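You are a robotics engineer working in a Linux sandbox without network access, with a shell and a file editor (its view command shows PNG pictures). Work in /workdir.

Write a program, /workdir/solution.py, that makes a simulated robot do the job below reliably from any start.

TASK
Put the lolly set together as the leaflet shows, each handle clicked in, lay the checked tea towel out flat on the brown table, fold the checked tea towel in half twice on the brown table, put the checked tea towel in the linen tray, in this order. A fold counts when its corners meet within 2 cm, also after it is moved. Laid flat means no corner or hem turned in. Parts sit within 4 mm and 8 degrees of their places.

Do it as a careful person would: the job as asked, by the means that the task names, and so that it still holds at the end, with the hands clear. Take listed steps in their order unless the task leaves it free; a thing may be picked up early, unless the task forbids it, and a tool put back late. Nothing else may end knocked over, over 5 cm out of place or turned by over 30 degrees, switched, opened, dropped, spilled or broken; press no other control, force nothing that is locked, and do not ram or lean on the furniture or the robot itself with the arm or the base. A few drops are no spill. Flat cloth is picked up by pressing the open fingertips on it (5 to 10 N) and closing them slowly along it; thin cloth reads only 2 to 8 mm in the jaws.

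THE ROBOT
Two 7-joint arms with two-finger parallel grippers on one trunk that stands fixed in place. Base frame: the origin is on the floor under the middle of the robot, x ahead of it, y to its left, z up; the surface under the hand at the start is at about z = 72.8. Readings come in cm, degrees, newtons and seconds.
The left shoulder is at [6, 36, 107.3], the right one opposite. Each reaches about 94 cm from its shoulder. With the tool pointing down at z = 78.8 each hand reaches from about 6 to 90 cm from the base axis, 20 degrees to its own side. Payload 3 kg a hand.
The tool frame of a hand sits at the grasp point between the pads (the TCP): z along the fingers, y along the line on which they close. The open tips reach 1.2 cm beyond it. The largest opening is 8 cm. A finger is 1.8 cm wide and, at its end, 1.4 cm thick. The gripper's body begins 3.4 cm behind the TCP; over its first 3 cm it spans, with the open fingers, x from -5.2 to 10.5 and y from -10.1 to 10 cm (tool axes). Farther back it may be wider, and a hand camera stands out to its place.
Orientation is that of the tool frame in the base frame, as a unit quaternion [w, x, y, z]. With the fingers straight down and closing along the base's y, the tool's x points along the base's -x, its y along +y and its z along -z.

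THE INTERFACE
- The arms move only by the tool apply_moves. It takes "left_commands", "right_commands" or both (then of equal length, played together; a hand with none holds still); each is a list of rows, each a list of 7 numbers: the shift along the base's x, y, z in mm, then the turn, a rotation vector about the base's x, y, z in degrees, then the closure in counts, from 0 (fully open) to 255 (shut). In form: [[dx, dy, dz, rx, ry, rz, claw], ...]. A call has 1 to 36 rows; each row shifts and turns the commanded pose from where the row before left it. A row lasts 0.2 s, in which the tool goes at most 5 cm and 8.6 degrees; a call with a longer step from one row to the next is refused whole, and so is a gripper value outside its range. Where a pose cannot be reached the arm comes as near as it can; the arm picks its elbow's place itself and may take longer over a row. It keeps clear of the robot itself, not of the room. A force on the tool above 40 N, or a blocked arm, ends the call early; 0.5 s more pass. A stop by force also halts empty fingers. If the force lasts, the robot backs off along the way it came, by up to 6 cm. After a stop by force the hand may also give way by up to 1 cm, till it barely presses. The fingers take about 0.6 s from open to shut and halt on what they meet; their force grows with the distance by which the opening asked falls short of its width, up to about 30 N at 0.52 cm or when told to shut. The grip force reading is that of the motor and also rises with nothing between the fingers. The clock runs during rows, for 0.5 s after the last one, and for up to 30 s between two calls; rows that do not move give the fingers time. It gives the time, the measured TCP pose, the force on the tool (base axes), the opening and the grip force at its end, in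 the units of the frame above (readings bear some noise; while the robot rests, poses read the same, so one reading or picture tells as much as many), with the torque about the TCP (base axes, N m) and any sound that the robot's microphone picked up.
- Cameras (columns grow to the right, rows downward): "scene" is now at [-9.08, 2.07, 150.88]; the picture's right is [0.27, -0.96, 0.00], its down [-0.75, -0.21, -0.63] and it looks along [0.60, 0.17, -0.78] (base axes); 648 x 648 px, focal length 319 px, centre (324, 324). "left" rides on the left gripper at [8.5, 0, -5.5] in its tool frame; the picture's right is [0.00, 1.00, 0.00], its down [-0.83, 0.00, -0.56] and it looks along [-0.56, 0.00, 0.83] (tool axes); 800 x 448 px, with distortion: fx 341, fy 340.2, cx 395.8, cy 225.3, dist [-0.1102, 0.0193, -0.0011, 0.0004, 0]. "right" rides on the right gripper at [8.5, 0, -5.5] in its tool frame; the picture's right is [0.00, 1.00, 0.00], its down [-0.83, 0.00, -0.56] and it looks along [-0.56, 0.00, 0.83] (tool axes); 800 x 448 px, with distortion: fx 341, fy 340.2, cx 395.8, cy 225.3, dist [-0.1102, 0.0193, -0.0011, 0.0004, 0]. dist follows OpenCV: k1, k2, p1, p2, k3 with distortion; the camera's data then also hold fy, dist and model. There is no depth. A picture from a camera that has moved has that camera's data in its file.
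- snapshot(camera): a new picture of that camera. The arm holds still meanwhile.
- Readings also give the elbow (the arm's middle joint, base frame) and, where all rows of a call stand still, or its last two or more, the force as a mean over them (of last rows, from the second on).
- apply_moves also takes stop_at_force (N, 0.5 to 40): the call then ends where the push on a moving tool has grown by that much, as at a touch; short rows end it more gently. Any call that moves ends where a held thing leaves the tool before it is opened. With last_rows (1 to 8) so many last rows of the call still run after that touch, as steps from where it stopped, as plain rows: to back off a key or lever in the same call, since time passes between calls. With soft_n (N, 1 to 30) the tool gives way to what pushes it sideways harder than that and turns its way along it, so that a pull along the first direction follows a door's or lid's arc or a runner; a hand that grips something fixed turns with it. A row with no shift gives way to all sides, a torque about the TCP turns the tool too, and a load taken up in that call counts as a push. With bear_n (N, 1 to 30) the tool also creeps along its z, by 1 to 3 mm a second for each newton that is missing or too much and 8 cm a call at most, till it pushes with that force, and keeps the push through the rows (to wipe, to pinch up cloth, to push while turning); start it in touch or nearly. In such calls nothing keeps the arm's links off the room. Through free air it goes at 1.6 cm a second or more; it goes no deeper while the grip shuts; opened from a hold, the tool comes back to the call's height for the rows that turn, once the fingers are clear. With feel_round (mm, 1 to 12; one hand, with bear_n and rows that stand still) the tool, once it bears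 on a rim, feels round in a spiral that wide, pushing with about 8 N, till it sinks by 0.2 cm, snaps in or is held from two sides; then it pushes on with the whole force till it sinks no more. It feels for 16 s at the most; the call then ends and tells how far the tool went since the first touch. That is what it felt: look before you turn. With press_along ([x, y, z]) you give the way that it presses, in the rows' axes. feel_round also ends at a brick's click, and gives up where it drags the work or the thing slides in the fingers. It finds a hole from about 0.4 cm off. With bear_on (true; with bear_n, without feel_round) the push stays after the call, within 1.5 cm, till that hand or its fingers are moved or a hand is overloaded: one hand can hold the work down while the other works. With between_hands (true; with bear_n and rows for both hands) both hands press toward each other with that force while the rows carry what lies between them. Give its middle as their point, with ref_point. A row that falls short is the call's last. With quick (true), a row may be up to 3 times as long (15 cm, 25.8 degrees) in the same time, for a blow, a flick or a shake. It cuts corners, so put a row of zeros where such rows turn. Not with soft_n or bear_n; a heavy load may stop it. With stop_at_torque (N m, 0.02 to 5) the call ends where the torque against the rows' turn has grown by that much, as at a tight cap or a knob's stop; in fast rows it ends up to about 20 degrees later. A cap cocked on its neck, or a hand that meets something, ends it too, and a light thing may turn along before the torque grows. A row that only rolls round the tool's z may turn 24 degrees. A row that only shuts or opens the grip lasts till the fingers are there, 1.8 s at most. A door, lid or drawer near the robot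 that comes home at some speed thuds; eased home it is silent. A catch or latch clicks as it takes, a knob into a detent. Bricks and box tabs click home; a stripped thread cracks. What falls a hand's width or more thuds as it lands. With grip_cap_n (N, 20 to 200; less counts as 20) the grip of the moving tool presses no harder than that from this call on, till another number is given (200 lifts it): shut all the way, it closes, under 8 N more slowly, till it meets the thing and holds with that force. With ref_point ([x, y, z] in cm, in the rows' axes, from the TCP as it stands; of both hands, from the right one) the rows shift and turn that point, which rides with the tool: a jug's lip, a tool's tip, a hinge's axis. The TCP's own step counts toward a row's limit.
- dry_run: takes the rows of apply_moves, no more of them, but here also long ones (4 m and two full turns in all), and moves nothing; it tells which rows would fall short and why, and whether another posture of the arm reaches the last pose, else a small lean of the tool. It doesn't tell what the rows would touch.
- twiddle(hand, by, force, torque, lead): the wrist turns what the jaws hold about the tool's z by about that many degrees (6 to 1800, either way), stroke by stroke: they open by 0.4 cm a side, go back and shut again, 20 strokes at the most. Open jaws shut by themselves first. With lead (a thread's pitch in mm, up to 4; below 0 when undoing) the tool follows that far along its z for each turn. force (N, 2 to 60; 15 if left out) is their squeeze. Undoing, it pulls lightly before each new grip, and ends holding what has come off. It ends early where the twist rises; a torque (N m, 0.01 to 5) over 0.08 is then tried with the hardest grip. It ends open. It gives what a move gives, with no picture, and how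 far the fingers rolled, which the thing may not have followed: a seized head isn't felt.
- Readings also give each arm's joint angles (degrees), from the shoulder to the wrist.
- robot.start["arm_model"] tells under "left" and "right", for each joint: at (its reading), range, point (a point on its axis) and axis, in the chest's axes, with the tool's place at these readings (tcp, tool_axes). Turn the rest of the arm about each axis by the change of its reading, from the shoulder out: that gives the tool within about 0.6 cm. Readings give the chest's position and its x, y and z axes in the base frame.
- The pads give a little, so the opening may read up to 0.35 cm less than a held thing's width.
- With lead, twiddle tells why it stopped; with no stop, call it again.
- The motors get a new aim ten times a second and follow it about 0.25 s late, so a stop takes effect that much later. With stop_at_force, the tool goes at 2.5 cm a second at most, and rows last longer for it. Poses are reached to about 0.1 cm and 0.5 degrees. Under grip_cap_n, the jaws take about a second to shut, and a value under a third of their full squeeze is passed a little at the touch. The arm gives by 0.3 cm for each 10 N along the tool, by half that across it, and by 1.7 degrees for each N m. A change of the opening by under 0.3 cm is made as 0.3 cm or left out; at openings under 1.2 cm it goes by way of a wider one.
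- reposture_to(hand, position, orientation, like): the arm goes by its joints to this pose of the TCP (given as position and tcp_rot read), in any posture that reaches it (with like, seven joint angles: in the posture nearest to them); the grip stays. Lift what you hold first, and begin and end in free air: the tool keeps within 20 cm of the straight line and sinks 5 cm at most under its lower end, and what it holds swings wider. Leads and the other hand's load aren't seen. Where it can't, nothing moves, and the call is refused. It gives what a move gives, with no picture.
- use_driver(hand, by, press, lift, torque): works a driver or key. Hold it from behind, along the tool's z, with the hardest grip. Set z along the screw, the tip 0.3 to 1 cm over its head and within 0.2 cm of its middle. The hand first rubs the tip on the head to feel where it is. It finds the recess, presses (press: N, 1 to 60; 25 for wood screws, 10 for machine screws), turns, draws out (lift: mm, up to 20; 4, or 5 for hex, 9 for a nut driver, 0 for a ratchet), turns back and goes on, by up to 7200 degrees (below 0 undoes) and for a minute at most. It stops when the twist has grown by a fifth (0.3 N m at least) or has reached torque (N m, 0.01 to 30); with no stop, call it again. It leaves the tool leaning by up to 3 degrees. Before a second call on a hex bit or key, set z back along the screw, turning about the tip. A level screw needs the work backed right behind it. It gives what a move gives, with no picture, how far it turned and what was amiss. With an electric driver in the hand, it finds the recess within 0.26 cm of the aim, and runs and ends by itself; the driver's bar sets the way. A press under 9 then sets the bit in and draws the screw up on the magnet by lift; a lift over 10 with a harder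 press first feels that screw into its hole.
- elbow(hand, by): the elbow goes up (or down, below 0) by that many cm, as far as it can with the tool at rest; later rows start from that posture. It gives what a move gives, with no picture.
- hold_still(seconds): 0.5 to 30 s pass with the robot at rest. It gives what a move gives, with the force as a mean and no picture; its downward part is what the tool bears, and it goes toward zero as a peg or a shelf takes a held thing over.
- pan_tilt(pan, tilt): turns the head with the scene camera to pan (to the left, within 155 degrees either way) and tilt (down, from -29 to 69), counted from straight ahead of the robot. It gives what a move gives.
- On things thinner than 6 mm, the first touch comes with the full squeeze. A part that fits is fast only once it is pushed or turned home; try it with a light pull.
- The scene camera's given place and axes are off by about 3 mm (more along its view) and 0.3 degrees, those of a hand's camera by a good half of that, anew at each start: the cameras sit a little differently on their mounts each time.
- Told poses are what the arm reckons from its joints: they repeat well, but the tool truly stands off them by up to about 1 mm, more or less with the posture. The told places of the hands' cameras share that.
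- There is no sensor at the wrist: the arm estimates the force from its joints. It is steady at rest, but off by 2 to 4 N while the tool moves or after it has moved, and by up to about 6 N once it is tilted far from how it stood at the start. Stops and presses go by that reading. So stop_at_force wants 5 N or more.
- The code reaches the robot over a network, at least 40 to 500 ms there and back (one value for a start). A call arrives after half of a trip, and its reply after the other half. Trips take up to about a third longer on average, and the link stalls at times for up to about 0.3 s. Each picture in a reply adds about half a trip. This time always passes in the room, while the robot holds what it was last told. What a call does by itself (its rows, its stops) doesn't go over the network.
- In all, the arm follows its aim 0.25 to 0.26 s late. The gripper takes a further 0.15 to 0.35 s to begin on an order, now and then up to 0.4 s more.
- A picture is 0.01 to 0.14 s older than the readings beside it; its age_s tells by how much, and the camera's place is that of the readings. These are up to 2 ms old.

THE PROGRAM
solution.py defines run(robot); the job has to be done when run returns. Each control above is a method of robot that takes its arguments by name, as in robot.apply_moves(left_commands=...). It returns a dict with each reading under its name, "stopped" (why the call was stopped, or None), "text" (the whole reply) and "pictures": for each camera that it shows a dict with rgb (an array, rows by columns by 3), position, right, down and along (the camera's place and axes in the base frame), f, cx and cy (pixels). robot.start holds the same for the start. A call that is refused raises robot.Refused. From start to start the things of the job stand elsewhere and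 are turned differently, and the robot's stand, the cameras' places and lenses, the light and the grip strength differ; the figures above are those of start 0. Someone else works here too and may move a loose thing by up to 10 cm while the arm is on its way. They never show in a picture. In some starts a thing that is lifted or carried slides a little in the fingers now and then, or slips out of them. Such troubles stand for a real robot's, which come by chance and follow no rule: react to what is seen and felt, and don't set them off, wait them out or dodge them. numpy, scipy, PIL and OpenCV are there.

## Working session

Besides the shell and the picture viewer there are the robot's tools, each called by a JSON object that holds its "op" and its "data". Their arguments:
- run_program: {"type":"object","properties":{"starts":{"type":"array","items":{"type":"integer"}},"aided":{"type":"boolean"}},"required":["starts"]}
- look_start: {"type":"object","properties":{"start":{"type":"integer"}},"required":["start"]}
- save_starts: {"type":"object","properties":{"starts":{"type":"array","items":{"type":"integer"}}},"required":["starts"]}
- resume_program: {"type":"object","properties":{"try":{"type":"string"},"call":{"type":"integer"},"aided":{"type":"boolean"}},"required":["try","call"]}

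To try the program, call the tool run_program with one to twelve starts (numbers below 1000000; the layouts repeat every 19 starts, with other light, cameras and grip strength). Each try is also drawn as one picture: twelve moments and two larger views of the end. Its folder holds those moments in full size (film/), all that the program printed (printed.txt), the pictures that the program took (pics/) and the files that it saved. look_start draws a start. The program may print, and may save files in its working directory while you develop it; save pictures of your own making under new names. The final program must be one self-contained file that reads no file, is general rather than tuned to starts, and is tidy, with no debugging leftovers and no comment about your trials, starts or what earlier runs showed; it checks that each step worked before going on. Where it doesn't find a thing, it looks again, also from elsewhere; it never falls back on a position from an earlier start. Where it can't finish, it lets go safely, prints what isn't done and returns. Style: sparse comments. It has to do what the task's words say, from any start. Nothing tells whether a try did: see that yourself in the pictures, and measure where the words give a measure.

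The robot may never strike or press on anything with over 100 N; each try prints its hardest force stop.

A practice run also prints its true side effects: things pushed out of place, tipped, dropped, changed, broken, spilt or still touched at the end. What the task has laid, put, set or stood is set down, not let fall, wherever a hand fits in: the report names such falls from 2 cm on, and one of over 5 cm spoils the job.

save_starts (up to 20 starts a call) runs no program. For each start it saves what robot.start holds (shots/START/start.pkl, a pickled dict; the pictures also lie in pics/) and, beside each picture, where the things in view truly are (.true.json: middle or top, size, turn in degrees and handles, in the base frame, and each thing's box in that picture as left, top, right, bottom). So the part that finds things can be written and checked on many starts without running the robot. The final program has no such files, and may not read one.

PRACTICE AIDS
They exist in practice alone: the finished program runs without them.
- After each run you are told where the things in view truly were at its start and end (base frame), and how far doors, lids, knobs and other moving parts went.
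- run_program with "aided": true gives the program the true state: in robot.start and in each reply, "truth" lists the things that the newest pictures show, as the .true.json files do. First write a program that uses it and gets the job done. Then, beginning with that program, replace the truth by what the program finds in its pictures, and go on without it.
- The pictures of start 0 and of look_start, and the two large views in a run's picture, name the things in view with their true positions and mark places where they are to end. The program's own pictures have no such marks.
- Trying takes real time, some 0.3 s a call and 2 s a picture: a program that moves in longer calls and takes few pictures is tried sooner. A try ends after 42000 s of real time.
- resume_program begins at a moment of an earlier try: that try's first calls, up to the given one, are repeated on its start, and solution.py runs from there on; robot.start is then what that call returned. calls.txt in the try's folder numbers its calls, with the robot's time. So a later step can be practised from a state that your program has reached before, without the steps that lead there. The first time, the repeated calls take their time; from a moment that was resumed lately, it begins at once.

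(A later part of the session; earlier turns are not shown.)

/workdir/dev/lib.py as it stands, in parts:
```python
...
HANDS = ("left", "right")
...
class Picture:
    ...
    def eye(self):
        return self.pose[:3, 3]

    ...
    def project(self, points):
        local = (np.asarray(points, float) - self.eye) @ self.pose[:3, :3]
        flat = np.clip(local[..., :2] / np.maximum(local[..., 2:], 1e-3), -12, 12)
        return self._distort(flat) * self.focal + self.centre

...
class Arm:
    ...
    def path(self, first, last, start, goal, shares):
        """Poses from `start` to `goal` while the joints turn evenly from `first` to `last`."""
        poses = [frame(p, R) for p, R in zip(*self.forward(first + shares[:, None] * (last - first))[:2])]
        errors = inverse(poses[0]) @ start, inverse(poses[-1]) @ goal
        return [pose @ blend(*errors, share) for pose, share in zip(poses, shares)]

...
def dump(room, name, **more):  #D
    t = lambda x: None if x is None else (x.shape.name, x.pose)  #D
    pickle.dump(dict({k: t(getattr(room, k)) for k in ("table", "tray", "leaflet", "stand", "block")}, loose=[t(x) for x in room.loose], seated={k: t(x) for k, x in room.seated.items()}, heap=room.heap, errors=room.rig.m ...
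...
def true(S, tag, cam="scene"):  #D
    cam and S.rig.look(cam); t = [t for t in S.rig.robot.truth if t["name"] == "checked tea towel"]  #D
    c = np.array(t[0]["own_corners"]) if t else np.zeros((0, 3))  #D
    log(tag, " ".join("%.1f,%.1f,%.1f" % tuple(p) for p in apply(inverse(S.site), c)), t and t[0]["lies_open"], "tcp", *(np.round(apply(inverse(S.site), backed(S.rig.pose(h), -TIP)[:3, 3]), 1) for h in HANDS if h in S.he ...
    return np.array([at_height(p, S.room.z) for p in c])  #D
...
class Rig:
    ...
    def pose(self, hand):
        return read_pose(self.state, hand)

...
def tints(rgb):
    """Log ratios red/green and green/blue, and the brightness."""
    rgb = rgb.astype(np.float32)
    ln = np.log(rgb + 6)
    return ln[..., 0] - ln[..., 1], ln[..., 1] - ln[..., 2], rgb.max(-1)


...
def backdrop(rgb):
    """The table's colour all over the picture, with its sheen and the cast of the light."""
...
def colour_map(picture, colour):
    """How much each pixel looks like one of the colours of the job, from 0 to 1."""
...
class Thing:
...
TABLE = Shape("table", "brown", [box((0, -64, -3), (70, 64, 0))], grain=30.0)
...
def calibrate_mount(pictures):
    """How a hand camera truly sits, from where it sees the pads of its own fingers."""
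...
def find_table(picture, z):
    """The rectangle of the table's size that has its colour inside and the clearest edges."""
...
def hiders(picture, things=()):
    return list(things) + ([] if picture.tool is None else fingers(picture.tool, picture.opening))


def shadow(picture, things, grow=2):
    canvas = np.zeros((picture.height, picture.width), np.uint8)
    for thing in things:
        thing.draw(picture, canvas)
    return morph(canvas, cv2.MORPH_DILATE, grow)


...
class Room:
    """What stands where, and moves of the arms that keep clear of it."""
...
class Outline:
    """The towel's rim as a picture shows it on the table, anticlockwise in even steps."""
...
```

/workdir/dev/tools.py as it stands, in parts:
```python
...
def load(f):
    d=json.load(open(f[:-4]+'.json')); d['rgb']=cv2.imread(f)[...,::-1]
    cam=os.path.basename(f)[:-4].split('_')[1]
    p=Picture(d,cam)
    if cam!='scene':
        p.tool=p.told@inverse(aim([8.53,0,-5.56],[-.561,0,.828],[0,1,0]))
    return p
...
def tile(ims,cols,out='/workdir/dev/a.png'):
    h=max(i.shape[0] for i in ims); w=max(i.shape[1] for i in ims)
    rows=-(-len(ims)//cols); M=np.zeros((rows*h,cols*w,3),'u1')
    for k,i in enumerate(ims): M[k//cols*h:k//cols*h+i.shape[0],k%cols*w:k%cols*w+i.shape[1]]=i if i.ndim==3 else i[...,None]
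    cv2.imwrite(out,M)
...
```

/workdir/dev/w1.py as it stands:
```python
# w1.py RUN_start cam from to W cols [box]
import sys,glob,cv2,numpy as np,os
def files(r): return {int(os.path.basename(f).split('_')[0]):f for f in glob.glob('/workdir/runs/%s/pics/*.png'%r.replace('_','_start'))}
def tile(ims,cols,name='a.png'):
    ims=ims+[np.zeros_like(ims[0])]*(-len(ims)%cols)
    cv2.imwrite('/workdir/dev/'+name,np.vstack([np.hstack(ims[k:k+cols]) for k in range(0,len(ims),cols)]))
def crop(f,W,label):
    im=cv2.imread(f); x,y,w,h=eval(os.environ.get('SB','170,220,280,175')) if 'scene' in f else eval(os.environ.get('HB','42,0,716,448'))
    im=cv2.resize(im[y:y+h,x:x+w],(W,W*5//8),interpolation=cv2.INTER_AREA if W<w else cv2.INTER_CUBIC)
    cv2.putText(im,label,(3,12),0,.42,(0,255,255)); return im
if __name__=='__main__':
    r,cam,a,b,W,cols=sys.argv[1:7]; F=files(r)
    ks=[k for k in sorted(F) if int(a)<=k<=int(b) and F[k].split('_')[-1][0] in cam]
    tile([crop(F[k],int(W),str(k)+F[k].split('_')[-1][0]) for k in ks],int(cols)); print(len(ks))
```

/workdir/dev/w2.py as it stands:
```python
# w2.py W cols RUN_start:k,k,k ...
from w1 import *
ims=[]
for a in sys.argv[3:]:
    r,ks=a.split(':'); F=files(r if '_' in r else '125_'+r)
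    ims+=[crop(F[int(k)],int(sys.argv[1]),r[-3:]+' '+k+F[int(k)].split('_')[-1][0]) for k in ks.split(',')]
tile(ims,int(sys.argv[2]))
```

View /workdir/dev/a.png

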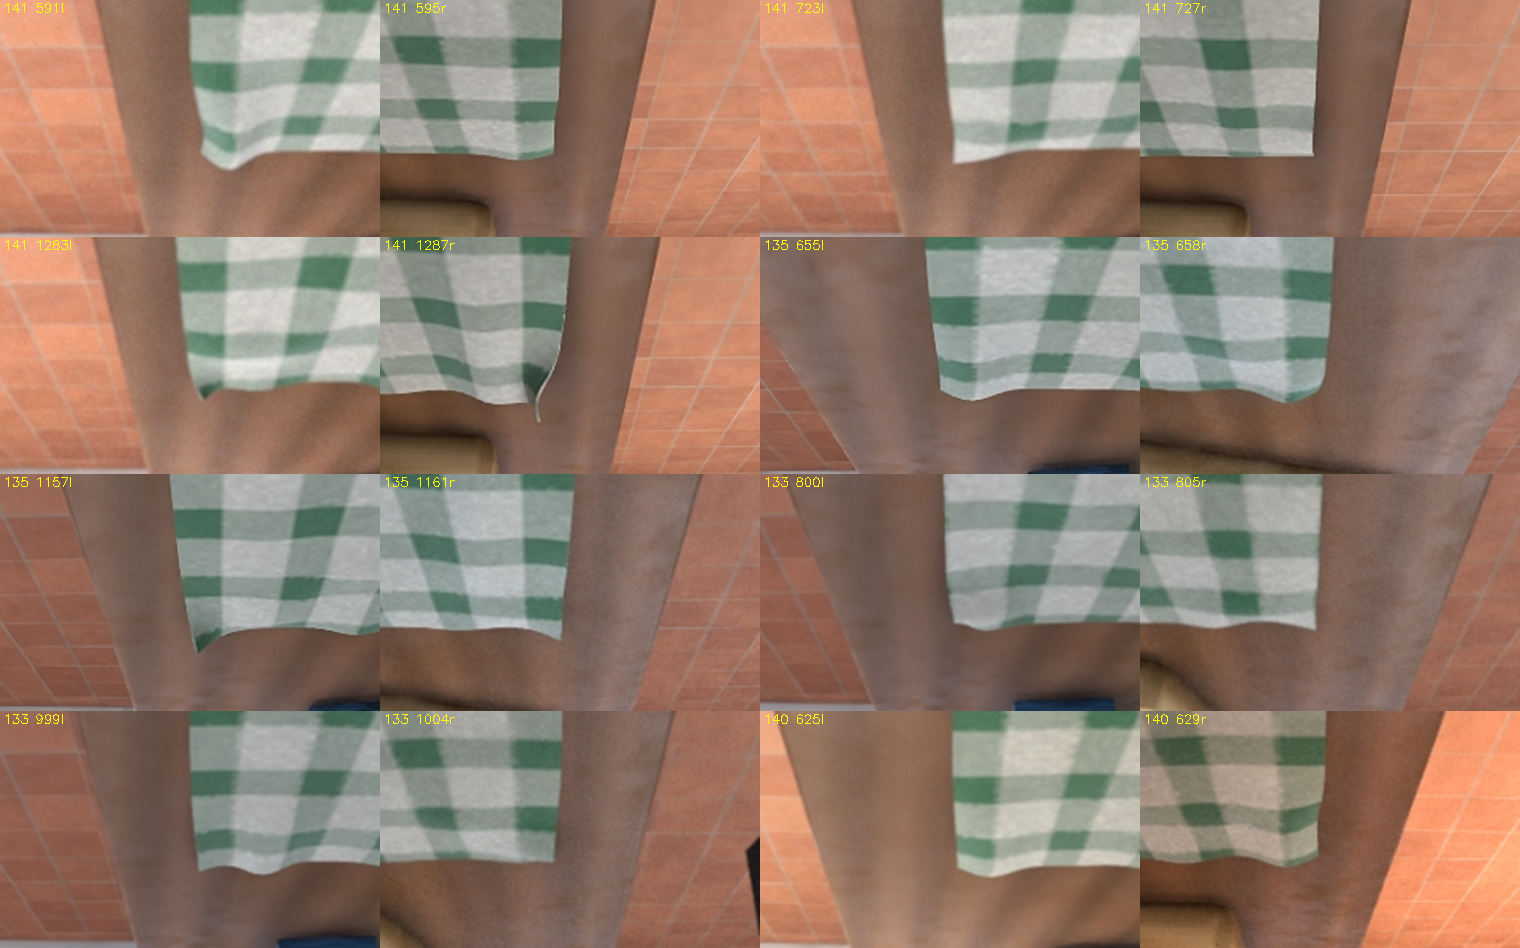

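{"op": "save_starts", "data": {"starts": [133,135,140,141]}}

```text
shots/133: start.pkl, 
shots/135: start.pkl, 
shots/140: start.pkl, 
shots/141: start.pkl, 
```

```bash
cd /workdir/dev; cat tools.py | head -70; grep -n "def calibrate_cameras" -A42 ../src/18_room.py | grep -v '#D$' | cut -d- -f2-; grep -n "def feel_table" -A22 ../src/18_room.py | grep -v '#D$'| cut -d- -f2-; grep -n "def check_tips" -A18 ../src/33_flat.py | grep '#D'
```

```text
from lib import *
import json,glob,pickle,time,sys,os
np.set_printoptions(precision=2,suppress=True,linewidth=220)
def load(f):
    d=json.load(open(f[:-4]+'.json')); d['rgb']=cv2.imread(f)[...,::-1]
    cam=os.path.basename(f)[:-4].split('_')[1]
    p=Picture(d,cam)
    if cam!='scene':
        p.tool=p.told@inverse(aim([8.53,0,-5.56],[-.561,0,.828],[0,1,0]))
    return p
class View:
    def __init__(s,pic,box=None,k=1):
        s.pic=pic; s.k=k; x,y,w,h=box or (0,0,pic.width,pic.height); s.o=np.array([x,y])
        M=np.array([[k,0,(-x+.5)*k-.5],[0,k,(-y+.5)*k-.5]],float)
        s.im=cv2.warpAffine(pic.rgb[...,::-1].copy(),M,(int(w*k),int(h*k)),flags=cv2.INTER_CUBIC)
    def px(s,uv): return (np.asarray(uv)-s.o+.5)*s.k-.5
    def line(s,a,b,c=(0,255,0)):
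        P=np.linspace(a,b,8)
        if (s.pic.depth(P)<1).any(): return
        cv2.polylines(s.im,[(s.px(s.pic.project(P))*16).astype('i4')],False,c,1,cv2.LINE_AA,4)
    def dots(s,uv,c=(0,255,0),r=1):
        for p in s.px(np.reshape(uv,(-1,2))): cv2.circle(s.im,tuple(int(v) for v in np.round(p)),r,c,-1)
    def box(s,T,lo,hi,c=(0,255,0)):
        C=np.array(list(itertools.product(*zip(lo,hi))),float)
        for i in range(8):
            for j in (1,2,4):
                if not i&j: s.line(apply(T,C[i]),apply(T,C[i|j]),c)
def around(pic,P,w,h,k):
    u,v=pic.project(P); return View(pic,(int(u-w/2),int(v-h/2),w,h),k)
def tile(ims,cols,out='/workdir/dev/a.png'):
    h=max(i.shape[0] for i in ims); w=max(i.shape[1] for i in ims)
    rows=-(-len(ims)//cols); M=np.zeros((rows*h,cols*w,3),'u1')
    for k,i in enumerate(ims): M[k//cols*h:k//cols*h+i.shape[0],k%cols*w:k%cols*w+i.shape[1]]=i if i.ndim==3 else i[...,None]
    cv2.imwrite(out,M)
def shot(s,cam):
    d=pickle.load(open(f'/workdir/shots/{s}/start.pkl','rb'))
    if cam=='scene': return Picture(d['pictures'][cam],cam)
    p=Picture(d['pictures'][cam],cam); p.tool=read_pose(d,cam); p.opening=d[cam+'_gripper_width']; return p
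def show_fit(v,thing,others=(),reach=3):
    p=v.pic
    l,px,n,c=match_outline(thing,p,reach,others)
    v.dots(px,(0,0,255)); v.dots(p.project(apply(thing.pose,thing.outline(p,2)[0])),(0,255,0),0)
    return v
def pic(d):
    p=Picture.__new__(Picture); p.__dict__.update(d); return p
def survey(run):
    d=pickle.load(open(f'/workdir/runs/{run}/survey.pkl','rb'))
    d['scene']=pic(d['scene']); d['views']=[pic(x) for x in d['views']]; d['cal']={h:[pic(x) for x in v] for h,v in d['cal'].items()}; return d
def outl(v,things,c=(0,255,0)):
    for t in things:
        if t is not None: v.dots(v.pic.project(apply(t.pose,t.outline(v.pic,1.5)[0])),c,0)
    return v
SH={s.name:s for s in (MOULD,HANDLE,FUNNEL,STAND,BLOCK,TRAY,LEAFLET,TABLE)}
def rundir(r): return sorted(glob.glob(f'/workdir/runs/{r}'))[-1]
def load_room(r,rig=None,which=-1):
    f=sorted(glob.glob(rundir(r)+'/room*.pkl'),key=lambda f:int(f.split('room')[-1][:-4]))[which]
    d=pickle.load(open(f,'rb')); room=Room(rig); t=lambda x:None if x is None else Thing(SH[x[0]],x[1])
    for k in ("table","tray","leaflet","stand","block"): setattr(room,k,t(d[k]))
    room.loose=[t(x) for x in d['loose']]; room.seated={k:t(x) for k,x in d['seated'].items()}; room.heap=d['heap']; room.d=d
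    return room
def run_pic(r,f,room,opening=1.5):
    if isinstance(f,int): f=glob.glob(rundir(r)+f'/pics/{f:03d}_*.png')[0]
    p=load(f); p.file=os.path.basename(f)
    if p.camera!='scene':
        p.tool=p.told@inverse(room.d['mounts'][p.camera]); p.pose=p.told@room.d['errors'][p.camera]; p.opening=opening
    return p
def survey_pics(r,room):
    fs=sorted(glob.glob(rundir(r)+'/pics/*.png')); k=max(i for i,f in enumerate(fs) if 'scene' in f)
    return run_pic(r,fs[k],room),[run_pic(r,f,room) for f in fs[k+1:]]
class Top:
233:    def calibrate_cameras(self):
        pictures = {h: [] for h in HANDS}
        for width in (5.0, 1.5):
            self.rig.grip(HANDS, width)
            for hand in HANDS:
                pictures[hand].append(self.rig.look(hand))
        for hand in HANDS:
            error, share = calibrate_mount(pictures[hand])
            if share > 0.4:
                self.rig.mount_errors[hand] = error

    def find_furniture(self):
        for pan, tilt in ((0, 45), (15, 40), (-15, 50)):
            self.rig.turn_head(pan, tilt)
            picture = self.rig.look("scene")
            self.table = self.rig.table = self.table or find_table(picture, self.z)
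            if self.table:
                self.tray = self.tray or find_tray(picture, self.table)
                self.leaflet = self.leaflet or find_leaflet(picture, self.table)
                self.heap = find_heap(picture, self.table)
            if self.tray and self.leaflet:
                return
        if self.table is None:
            raise Failure("the table was not found")

    def feel_table(self, pictures):
        """Finds the table's height by a touch where the pictures show it bare."""
        plan, rig = Plan(self.table.pose, (0, 48), (-63, 10), 0.5), self.rig
        bare = np.max([plan.lay(p, colour_map(p, "brown")) for p in pictures], 0) > 0.5
        bare &= np.max([plan.lay(p, colour_map(p, c)) for p in pictures for c in ("orange", "green", "blue")], 0) < 0.5
        taken = plan.points[morph(~bare, cv2.MORPH_OPEN, 1)]
        spots, rim, free = self.free_spots((40, 68), (-60, 10))
        free = np.min([free, cKDTree(taken).query(spots)[0], 2 * rim], 0)
        tools = [down(spots[k] + TIP * Z, yaw) for k in np.argsort(-free)[:12] for yaw in (0, 30, -30, 60, -60, 90)]
        points, rig.asked["right"] = np.vstack([self.obstacles(), taken + 6 * Z]), 1.5
        touch = max((tool for tool, slack in zip(tools, rig.arms["right"].solve([shifted(t, 16 * Z) for t in tools])[1])
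                     if slack > 8), key=lambda tool: clearance(hand_parts(tool, 1.5), points), default=tools[0])
        self.travel({"right": shifted(touch, 16 * Z)})
        rig.move("right", shifted(touch, 2.5 * Z), speed=0.5, stop_at_force=8)
        if not rig.probe("right", shifted(touch, -2.5 * Z), 0.2, 6) or not rig.is_at("right", touch, 2.4):
            raise Failure("the table is not where it was seen")
        rise, self.felt = (rig.place("right")[2] - touch[2, 3]) * Z, True
259:    def feel_table(self, pictures):
        """Finds the table's height by a touch where the pictures show it bare."""
        plan, rig = Plan(self.table.pose, (0, 48), (-63, 10), 0.5), self.rig
        bare = np.max([plan.lay(p, colour_map(p, "brown")) for p in pictures], 0) > 0.5
        bare &= np.max([plan.lay(p, colour_map(p, c)) for p in pictures for c in ("orange", "green", "blue")], 0) < 0.5
        taken = plan.points[morph(~bare, cv2.MORPH_OPEN, 1)]
        spots, rim, free = self.free_spots((40, 68), (-60, 10))
        free = np.min([free, cKDTree(taken).query(spots)[0], 2 * rim], 0)
        tools = [down(spots[k] + TIP * Z, yaw) for k in np.argsort(-free)[:12] for yaw in (0, 30, -30, 60, -60, 90)]
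        points, rig.asked["right"] = np.vstack([self.obstacles(), taken + 6 * Z]), 1.5
        touch = max((tool for tool, slack in zip(tools, rig.arms["right"].solve([shifted(t, 16 * Z) for t in tools])[1])
                     if slack > 8), key=lambda tool: clearance(hand_parts(tool, 1.5), points), default=tools[0])
        self.travel({"right": shifted(touch, 16 * Z)})
        rig.move("right", shifted(touch, 2.5 * Z), speed=0.5, stop_at_force=8)
        if not rig.probe("right", shifted(touch, -2.5 * Z), 0.2, 6) or not rig.is_at("right", touch, 2.4):
            raise Failure("the table is not where it was seen")
        rise, self.felt = (rig.place("right")[2] - touch[2, 3]) * Z, True
        for thing in [self.table] + self.things():
            thing.pose = shifted(thing.pose, rise)
        self.go({"right": shifted(touch, 16 * Z)})

    def rim_distance(self, points):
        local = apply(inverse(self.table.pose), points)
43-                own = np.array([c for t in self.rig.robot.truth if t["name"] == "checked tea towel" for c in t["own_corners"]] or [tip])  #D
44-                own = own[np.argmin(norm(own - tip))]; note("tip", tip=tip, own=own, z=room.z, table=room.table.pose)  #D
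45-                log("TIP", hand, heights[-1], "true", own - tip, "eye", picture.eye - tip)  #D
```

```bash
cd /workdir/dev; python3 w2.py 380 4 133:788,826,831,838,987,1024,1029,1036 140:650,654,656,657,907,911,914,915,613,665,863,923 141:1306,1309,1315
```

```text
(no output)
```

View /workdir/dev/a.png

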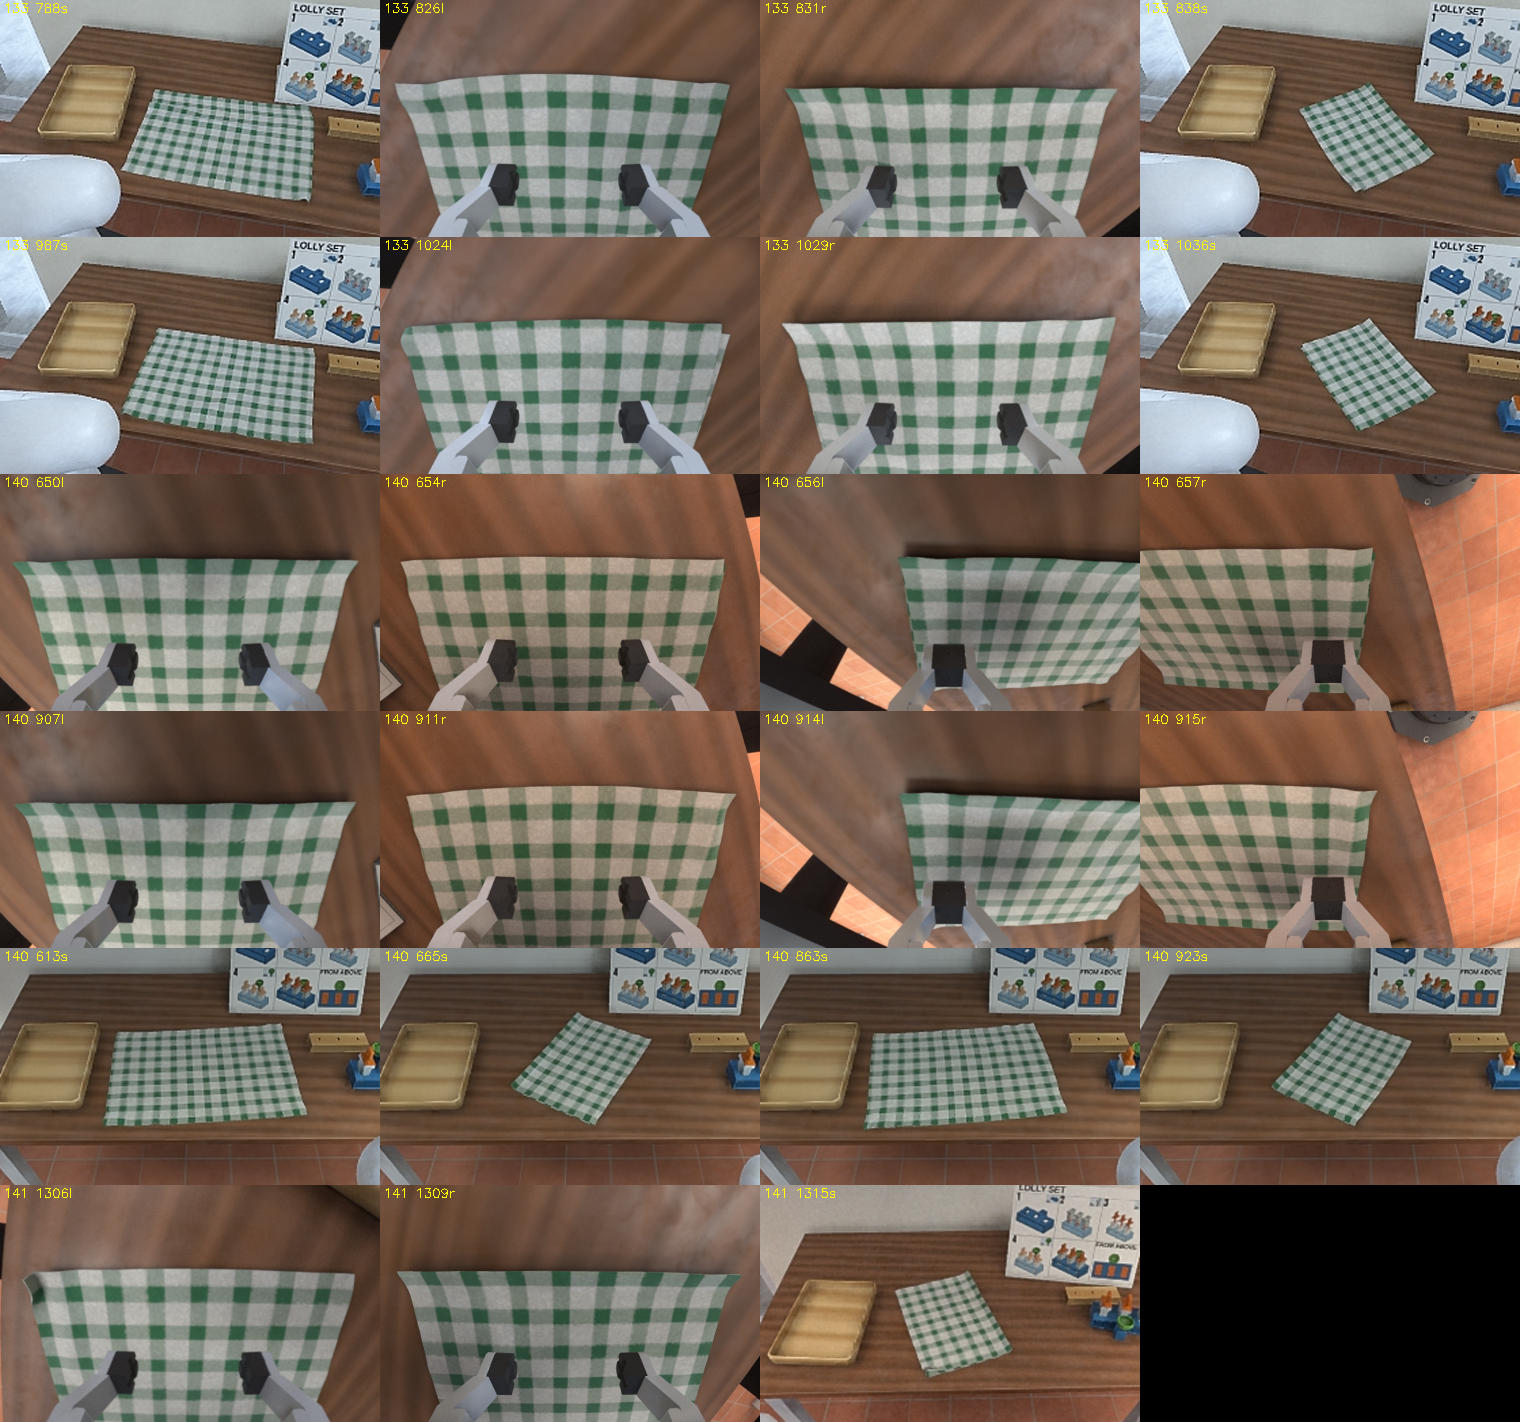

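```bash
cd /workdir/dev; cat > w3.py <<'EOF'
from tools import *
import lib,w1
class R: pass
def clean_room(r):
    r=r if '_' in r else '125_'+r; F=w1.files(r); ks=sorted(k for k in F if k); st=r.split('_')[1]
    c='/tmp/room_%s.pkl'%r
    if not os.path.exists(c):
        err={}; hk=[k for k in ks if 'scene' not in F[k]][2:6]
        for h in HANDS:
            ps=[load(F[k]) for k in hk if h in F[k]]
            for p,w in zip(ps,(5.0,1.5)): p.opening=w
            e,share=calibrate_mount(ps); err[h]=e if share>.4 else np.eye(4)
        T=[t for f in glob.glob(f'/workdir/shots/{st}/pics/*.true.json') for t in (lambda j:j if isinstance(j,list) else j['things'])(json.load(open(f))) if t['name']=='brown table']
        z=T[0]['top'][2] if T else float(os.environ['ZT'])
        p=load(F[next(k for k in ks if 'scene' in F[k])]); table=find_table(p,z); table.pose[2,3]=z
        pickle.dump((err,table.pose),open(c,'wb'))
    err,tp=pickle.load(open(c,'rb')); room=Room(None); room.table=Thing(TABLE,tp); room.hidden=lambda p:shadow(p,hiders(p),3)
    def get(k,opening=8.0):
        p=load(F[k]); p.table=room.table; p.opening=opening; p.k=k
        if p.camera in HANDS: p.pose=p.told@err[p.camera]
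        return p
    room.get=get; room.F=F; room.err=err; room.st=st
    return room
def draw(room,p,height=.2,W=500,more=()):
    im=p.rgb[...,::-1].copy()
    try:
        o=Outline(room,p,height)
        for q,s in zip(p.project(o.points),o.sure): cv2.circle(im,(int(q[0]),int(q[1])),1,(0,255,255) if s else (255,0,255),-1)
        for q in p.project(o.hems): cv2.circle(im,(int(q[0]),int(q[1])),1,(0,0,255),-1)
    except Failure as e: print(e)
    for q in more: cv2.circle(im,tuple(int(v) for v in p.project(q)),4,(255,0,0),1)
    x,y,w,h=eval(os.environ.get('HB','42,0,716,448')); im=cv2.resize(im[y:y+h,x:x+w],(W,W*5//8),interpolation=cv2.INTER_AREA)
    cv2.putText(im,'%s %d'%(room.st,p.k),(3,12),0,.45,(0,255,255)); return im
if __name__=='__main__':
    ims=[]
    for a in sys.argv[3:]:
        r,ks,*x=a.split(':'); room=clean_room(r)
        ims+=[draw(room,room.get(int(k),float(x[0]) if x else 8.0),float(x[1]) if x[1:] else .2,int(sys.argv[1])) for k in ks.split(',')]
    tile(ims,int(sys.argv[2]))
EOF
ls ../shots/133 ../shots/133/pics; head -c 600 ../shots/133/pics/*scene.true.json; grep -n "def hidden" -A10 ../src/18_room.py; grep -n "def look_at" -A22 ../src/18_room.py | grep -v '#D$'; sed -n '/^def tints/,/^def morph/p' ../src/10_vision.py | head -90
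```

```text
../shots/133:
pics
start.pkl

../shots/133/pics:
000_left.json
000_left.png
000_right.json
000_right.png
000_scene.json
000_scene.png
198:    def hidden(self, picture):
199-        """Pixels in which the robot hides the table."""
200-        rig, things = self.rig, hiders(picture)
201-        arms = np.zeros((picture.height, picture.width), np.uint8)
202-        for hand in set(HANDS) - {picture.camera}:
203-            things += hand_parts(rig.pose(hand), rig.opening(hand))
204-            for ball in [*rig.arms[hand].balls(rig.joints(hand))[0], *rig.arms[hand].housings(rig.joints(hand))]:
205-                Thing(BALL, frame(ball)).draw(picture, arms)
206-        return shadow(picture, things, 3) | (arms > 0)
207-
208-    def towel_site(self, but=()):
189:    def look_at(self, hand, target, distance, yaws, lean=-12):
190-        pictures = []
191-        for yaw in yaws:
192-            pose = self.vantage(hand, target, distance, yaw, lean)
193-            if pose is not None:
194-                self.travel({hand: pose})
195-                pictures.append(self.rig.look(hand))
196-        return pictures
197-
198-    def hidden(self, picture):
199-        """Pixels in which the robot hides the table."""
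200-        rig, things = self.rig, hiders(picture)
201-        arms = np.zeros((picture.height, picture.width), np.uint8)
202-        for hand in set(HANDS) - {picture.camera}:
203-            things += hand_parts(rig.pose(hand), rig.opening(hand))
204-            for ball in [*rig.arms[hand].balls(rig.joints(hand))[0], *rig.arms[hand].housings(rig.joints(hand))]:
205-                Thing(BALL, frame(ball)).draw(picture, arms)
206-        return shadow(picture, things, 3) | (arms > 0)
207-
208-    def towel_site(self, but=()):
209-        """The best place for the open towel, its long side across."""
210-        sites = np.array([frame((x, y, 0), rot(Z, turn)) for turn, x, y in
211-                          itertools.product(range(-9, 10, 3), np.arange(19, 27, 0.5), range(-8, 22))])
def tints(rgb):
    """Log ratios red/green and green/blue, and the brightness."""
    rgb = rgb.astype(np.float32)
    ln = np.log(rgb + 6)
    return ln[..., 0] - ln[..., 1], ln[..., 1] - ln[..., 2], rgb.max(-1)


def brownness(a, b):
    return ramp(a, 0.08, 0.14) * ramp(b - a, 0.1, 0.04) * ramp(a + b, 1.0, 0.85) * ramp(a - b, 0.2, 0.14)


def backdrop(rgb):
    """The table's colour all over the picture, with its sheen and the cast of the light."""
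    small = cv2.resize(rgb, None, fx=0.125, fy=0.125, interpolation=cv2.INTER_AREA).astype(np.float32)
    brown, log = brownness(*tints(small)[:2])[..., None], np.log(small + 6)
    level = ((log * brown).sum((0, 1)) + 30 * (log.mean() + [0.3, 0, -0.26])) / (brown.sum() + 30)
    for reach in (12, 5, 4):
        weight = brown * np.exp(-((log - level).mean(-1, keepdims=True) / 0.4) ** 2)
        level = ((cv2.GaussianBlur(log * weight, (0, 0), reach) + 0.03 * level)
                 / (cv2.GaussianBlur(weight, (0, 0), reach)[..., None] + 0.03))
    return cv2.resize(np.exp(level).astype(np.float32) - 6, rgb.shape[1::-1])


def background(picture):
    """The pixels that look toward the table's top, and those that look past it to the floor."""
    if picture.table is None:
        return np.float32(0), np.float32(1)
    pixels = np.stack(np.meshgrid(np.arange(1.5, picture.width, 4), np.arange(1.5, picture.height, 4)), -1)
    falling = picture.rays(pixels)[..., 2] < -0.1
    top = falling & (picture.table.distance(picture.on_level(pixels, picture.table.pose[2, 3])) < 0.1)
    return [cv2.resize(mask.astype(np.float32), (picture.width, picture.height)) for mask in (top, falling & ~top)]


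def colour_map(picture, colour):
    """How much each pixel looks like one of the colours of the job, from 0 to 1."""
    if colour not in picture.cache:
        a, b, light = tints(cv2.GaussianBlur(picture.rgb, (0, 0), 0.6))
        a0, b0, light0 = tints(backdrop(picture.rgb))
        da, db, lighter = a - a0, b - b0, np.log((light + 6) / (light0 + 6))
        grey = ramp((a + b) / (a0 + b0), 0.62, 0.36) * ramp(light, 25, 45)
        deep = ramp(da + db + 0.4 * np.maximum(lighter, 0), 0.28, 0.5) * ramp(da, 0.02, 0.1) * ramp(light, 30, 55)
        washed_out = ramp(lighter, 0.19, 0.29) * ramp(da - 0.35 * db, -0.075, -0.04) * ramp(light, 150, 180)
        glaring = ramp(light, 235, 250) * ramp(lighter, 0.08, 0.15) * ramp(b, 0.03, 0.07)
        top, floor = background(picture)
        picture.cache.update(
            orange=np.max([deep * ramp(db - da - 0.25 * floor, -0.33, -0.26), washed_out * ramp(db - da, -0.08, -0.01),
                           glaring * top], 0),
            blue=ramp(a + b, -0.2, -0.45) * ramp(b, 0.0, -0.12),
            green=ramp(a, 0.05, -0.2) * ramp(b + 0.5 * a - np.median(b0), -0.07, 0.07),
            pale=grey * ramp(a + b, -0.6, -0.35) * ramp(b - a, 0.3, 0.18),
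            check=ramp(b - a, 0.12, 0.2) * ramp(a, -0.04, -0.09) * ramp(b + a, 0.25, 0.15) * ramp(b, -0.06, -0.01),
            cloth=grey * ramp(b, -0.2, -0.12) * ramp(b, 0.5, 0.4),
            wood=ramp(db - da, 0.07, 0.13) * ramp(da, 0.12, 0.05) * ramp(db, -0.06, -0.01) * ramp(da, -0.35, -0.25),
            brown=brownness(a, b),
            redness=a + 0.5,
            black=ramp(light / np.median(light[-150:, 250:-250]), 0.7, 0.45))
    return picture.cache[colour]


# ---------------------------------------------------------------- shapes

class Hull:
    """A convex solid."""

    def __init__(self, corners):
        self.corners = np.asarray(corners, float)
        hull = ConvexHull(self.corners)
        self.planes, face = np.unique(hull.equations.round(6), axis=0, return_inverse=True)
        face = face.ravel()
        edges = [(*np.delete(hull.simplices[i], k), face[i], face[j])
                 for i, near in enumerate(hull.neighbors) for k, j in enumerate(near) if face[i] < face[j]]
        self.edges, self.faces = np.hsplit(np.array(edges), 2)

    def distance(self, points):
        """Signed distance, which near edges errs on the short side."""
        return (points @ self.planes[:, :3].T + self.planes[:, 3]).max(-1)

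    def entry(self, eye, points, grow):
        """Where the line from the eye (0) through each point (1) enters the solid; inf if it misses."""
        height = self.planes[:, :3] @ eye + self.planes[:, 3] - grow
        rate = (points - eye) @ self.planes[:, :3].T
        cut = -height / np.where(np.abs(rate) < 1e-9, 1e-9, rate)
        near, far = np.where(rate < 0, cut, -np.inf).max(1), np.where(rate >= 0, cut, np.inf).min(1)
        return np.where((near < far) & (far > 0), near, np.inf)

    def outline(self, eye, spacing):
        """Points on the silhouette and the outward direction at each."""
        facing = self.planes[:, :3] @ eye + self.planes[:, 3] > 0
        a, b = self.corners[self.edges[facing[self.faces[:, 0]] != facing[self.faces[:, 1]]].T]
        outward = unit(np.cross(b - a, a - eye))head: cannot open '../shots/133/pics/*scene.true.json' for reading: No such file or directory
```

```bash
cd /workdir/dev; grep -n "def vantage" -A20 ../src/18_room.py | grep -v '#D$' | cut -d- -f2-; python3 - <<'EOF'
from w3 import *
for r,ks in (('141',(591,595,723,727,1283,1287)),('133',(800,805,999,1004)),('140',(625,629)),('135',(655,658)),('137',(608,611)),('138',(622,625))):
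    F=w1.files('125_'+r); print(r,*[load(F[k]).eye+28*load(F[k]).pose[:3,2] for k in ks])
EOF
ls ../shots/14[01]/pics ../shots/135/pics | grep true
```

```text
12):
        """The reachable pose nearest to the wished one from which a hand's camera looks at the target."""
        poses, costs = [], []
        for turn, tilt, scale in itertools.product((0, 20, -20, 45, -45), (0, 12, -12, 24, -24, 40), (1, 0.8, 1.2)):
            tool = down((0, 0, 0), yaw + turn, lean + tilt)
            camera = tool @ self.rig.mounts[hand]
            poses.append(shifted(tool, target - scale * distance * camera[:3, 2] - camera[:3, 3]))
            costs.append(abs(turn) + abs(tilt) + 60 * abs(scale - 1))
        joints, slack = self.rig.arms[hand].solve(poses)
        points = self.obstacles()
        for k in np.argsort(costs + 2 * np.maximum(22 - slack, 0)):
            if slack[k] > 3 and min(self.hand_room(hand_parts(poses[k], OPEN), points),
                                    self.arm_room(hand, joints[k], points),
                                    self.room_between({hand: joints[k], OTHER[hand]: self.rig.joints(OTHER[hand])})) > 2.5:
                return poses[k]
        return None

    def look_at(self, hand, target, distance, yaws, lean=-12):
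        pictures = []
        for yaw in yaws:
            pose = self.vantage(hand, target, distance, yaw, lean)
141 [ 37.96 -28.09  73.34] [38.68 23.05 73.34] [ 38.14 -27.81  73.35] [38.48 23.23 73.21] [ 37.97 -27.93  73.36] [38.92 24.05 73.2 ]
133 [41.39 -6.81 72.85] [32.37 43.85 72.85] [39.57 -6.95 72.83] [30.4  43.1  72.85]
140 [ 42.06 -34.82  73.89] [48.2  16.3  74.01]
135 [ 43.91 -24.45  73.23] [44.76 27.19 73.18]
137 [ 38.01 -24.66  72.43] [44.93 25.44 72.44]
138 [ 42.66 -13.74  73.99] [51.68 36.6  73.99]
```

```bash
cd /workdir/dev; python3 - <<'EOF'
s=open('w3.py').read()
a=s.index("        T=[t for f"); b=s.index("        p=load(F[next")
s=s[:a]+'''        P=[load(F[k]) for k in ks if k>450 and 'scene' not in F[k]]
        z=np.median([q for p in P for q in [(p.eye+28*p.pose[:3,2])[2]] if abs(p.pose[2,2]+.45)<.02 and 71<q<75])-.04
'''+s[b:]
open('w3.py','w').write(s)
EOF
export OMP_NUM_THREADS=1; (python3 -c "
from w3 import *
for s in '134 135 136 137 138 139 142 143 144'.split(): print(s,clean_room(s).z)" > /tmp/o1 2>&1 &); python3 w3.py 500 3 133:826,831,1024,1029:8:0.4 140:656,657,914,915:0 141:723,727,1283,1287; cat /tmp/o1
```

```text
(no output)
```

View /workdir/dev/a.png

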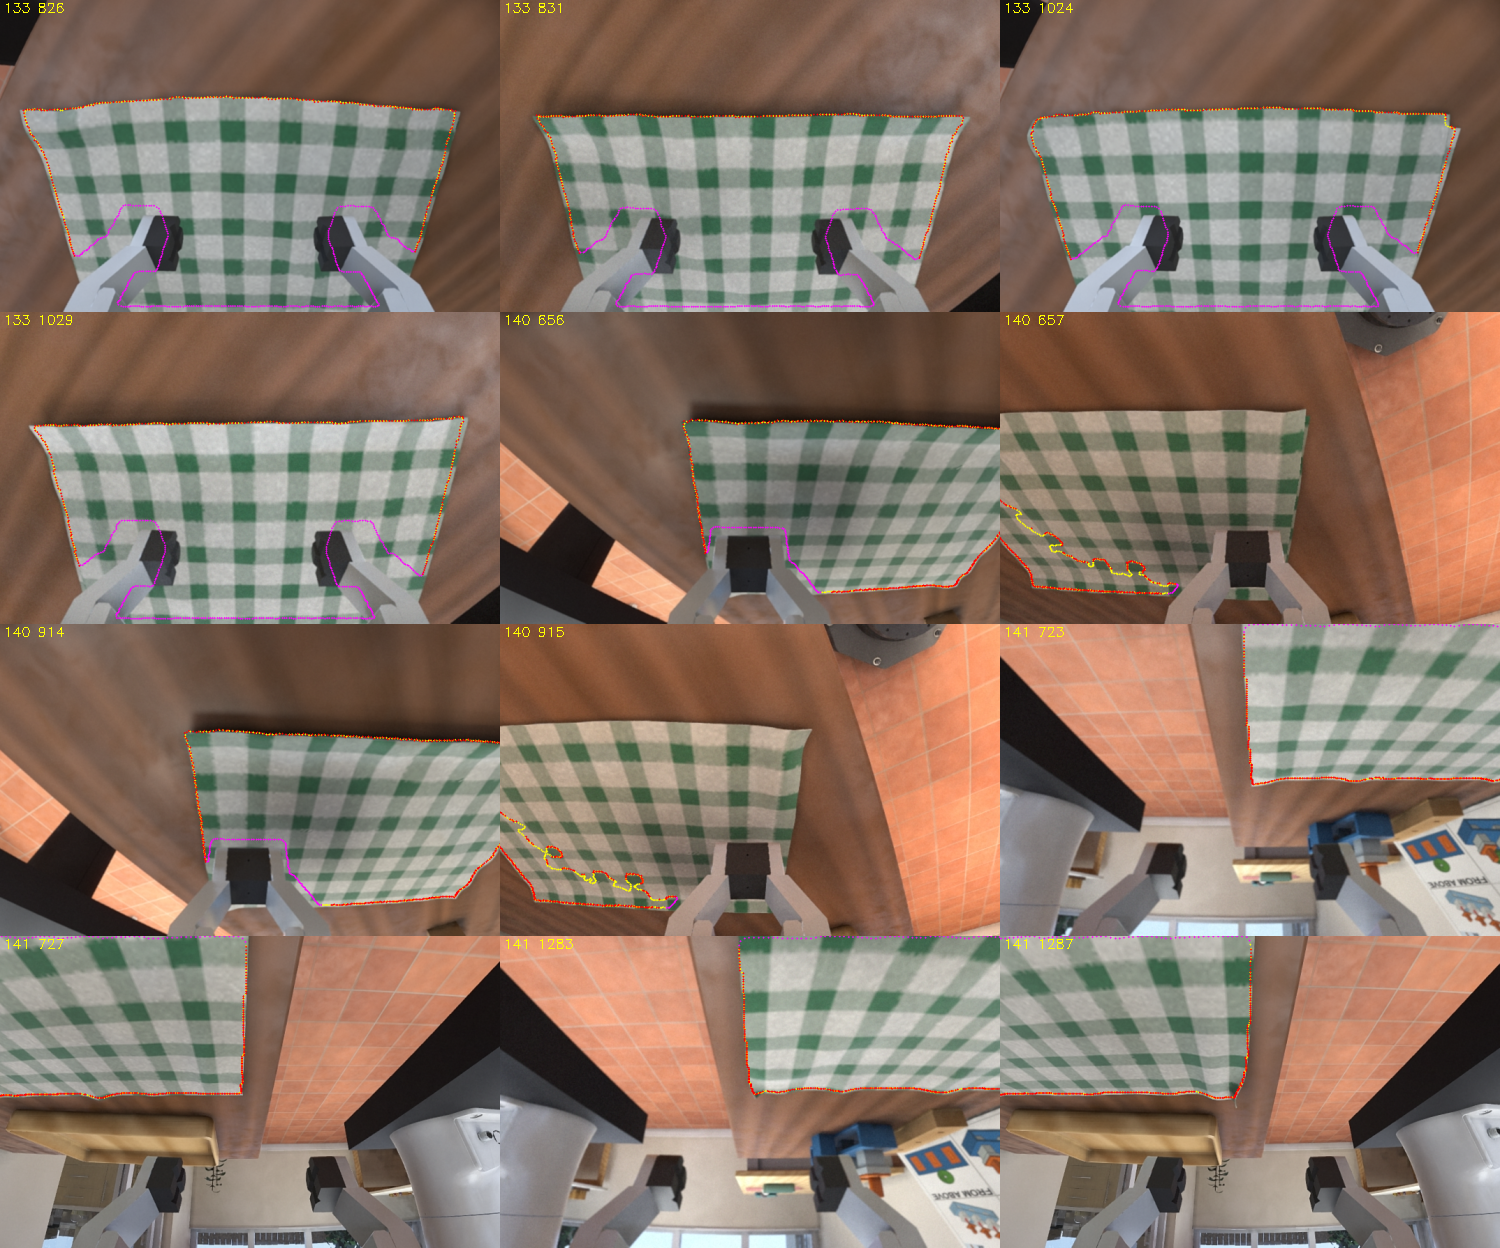

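```bash
cd /workdir/dev; cat /tmp/o1; cat > w4.py <<'EOF'
from w3 import *
room=clean_room('140'); ims=[]
for k in (657,915,654):
    p=room.get(k,0); m=[colour_map(p,c) for c in ('check','cloth','redness')]
    a,b,l=tints(cv2.GaussianBlur(p.rgb,(0,0),.6)); a0,b0,_=tints(backdrop(p.rgb))
    ims+=[cv2.resize(x,(500,280)) for x in (p.rgb[...,::-1],(m[0]*255).astype('u1'),(m[1]*255).astype('u1'))]
    for y in (160,220,280,370):
        s=np.s_[y-15:y+15,150:330]; print(k,y,'a',np.percentile(a[s],(5,50,95)),'b',np.percentile(b[s],(5,50,95)),'table %.2f %.2f'%(a0[s].mean(),b0[s].mean()))
    print('true table',a[80:120,200:400].mean(),b[80:120,200:400].mean())
tile(ims,3)
EOF
python3 w4.py
```

```text
134 73.93857318078493
135 73.13770986128917
136 73.04025122091475
137 72.43582294816102
138 73.9500326660441
139 72.43714174177633
142 72.24258030052418
143 73.28004686258704
144 73.3353711306048
657 160 a [-0.01  0.1   0.12] b [0.1  0.13 0.19] table 0.38 0.32
657 220 a [0.03 0.1  0.13] b [0.11 0.14 0.19] table 0.16 0.16
657 280 a [-0.22  0.07  0.13] b [0.11 0.15 0.29] table 0.12 0.12
657 370 a [-0.16  0.07  0.13] b [0.09 0.14 0.25] table 0.21 0.16
true table 0.42578292 0.35357943
915 160 a [-0.08  0.09  0.13] b [0.12 0.15 0.24] table 0.37 0.32
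915 220 a [0.03 0.09 0.12] b [0.11 0.14 0.19] table 0.15 0.15
915 280 a [-0.21  0.07  0.13] b [0.11 0.15 0.29] table 0.12 0.12
915 370 a [-0.15  0.07  0.13] b [0.09 0.14 0.25] table 0.21 0.16
true table 0.42582163 0.35390997
654 160 a [0.04 0.13 0.44] b [0.11 0.17 0.38] table 0.39 0.32
654 220 a [-0.41  0.04  0.12] b [0.11 0.17 0.41] table 0.26 0.23
654 280 a [-0.41  0.03  0.11] b [0.13 0.19 0.41] table 0.18 0.17
654 370 a [0.02 0.08 0.12] b [0.01 0.09 0.18] table 0.18 0.15
true table 0.40003204 0.31806234
```

View /workdir/dev/a.png

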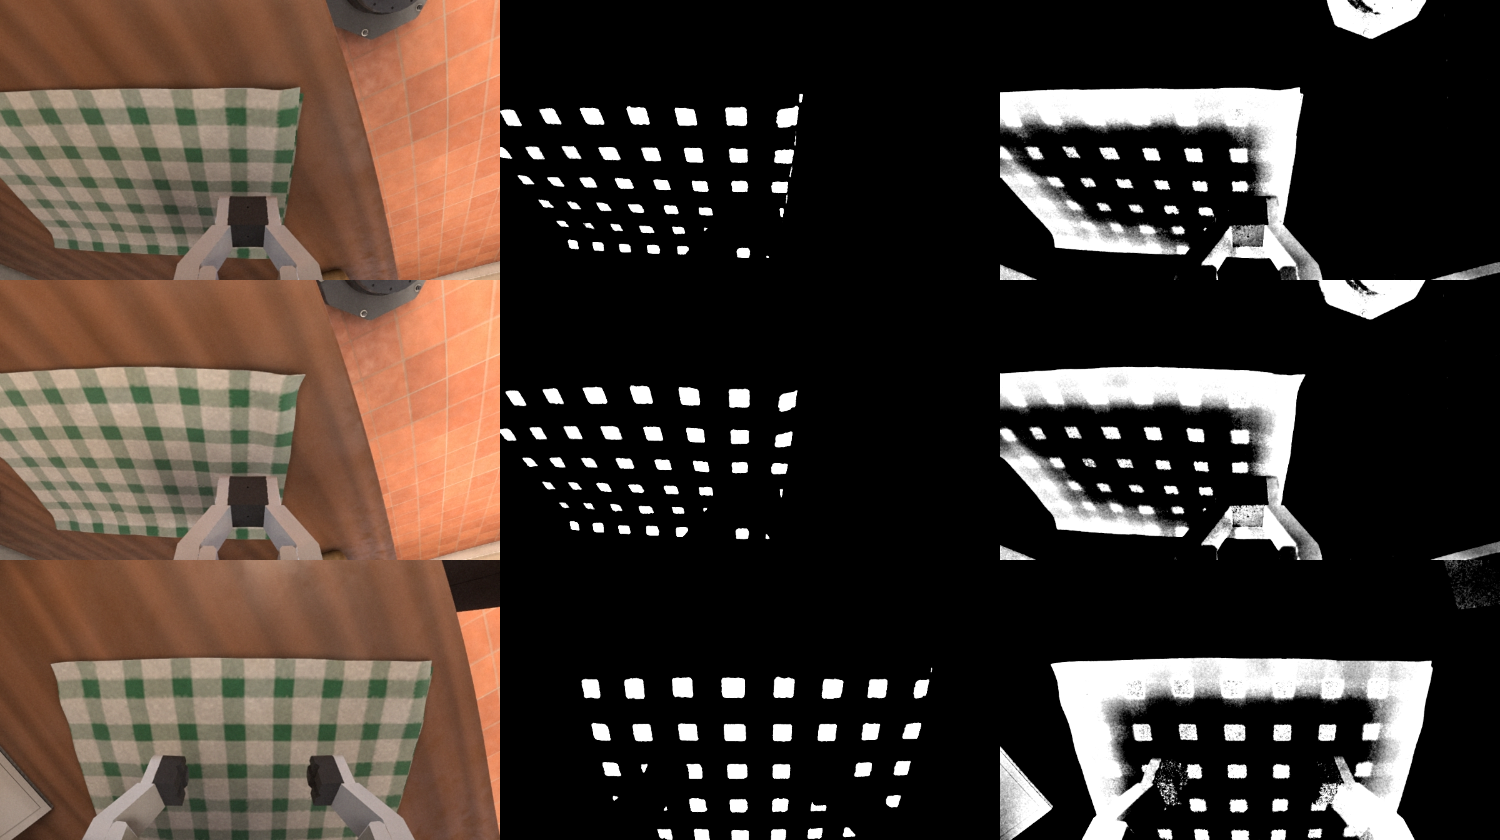

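{"op": "save_starts", "data": {"starts": [134]}}

```text
shots/134: start.pkl, 
```

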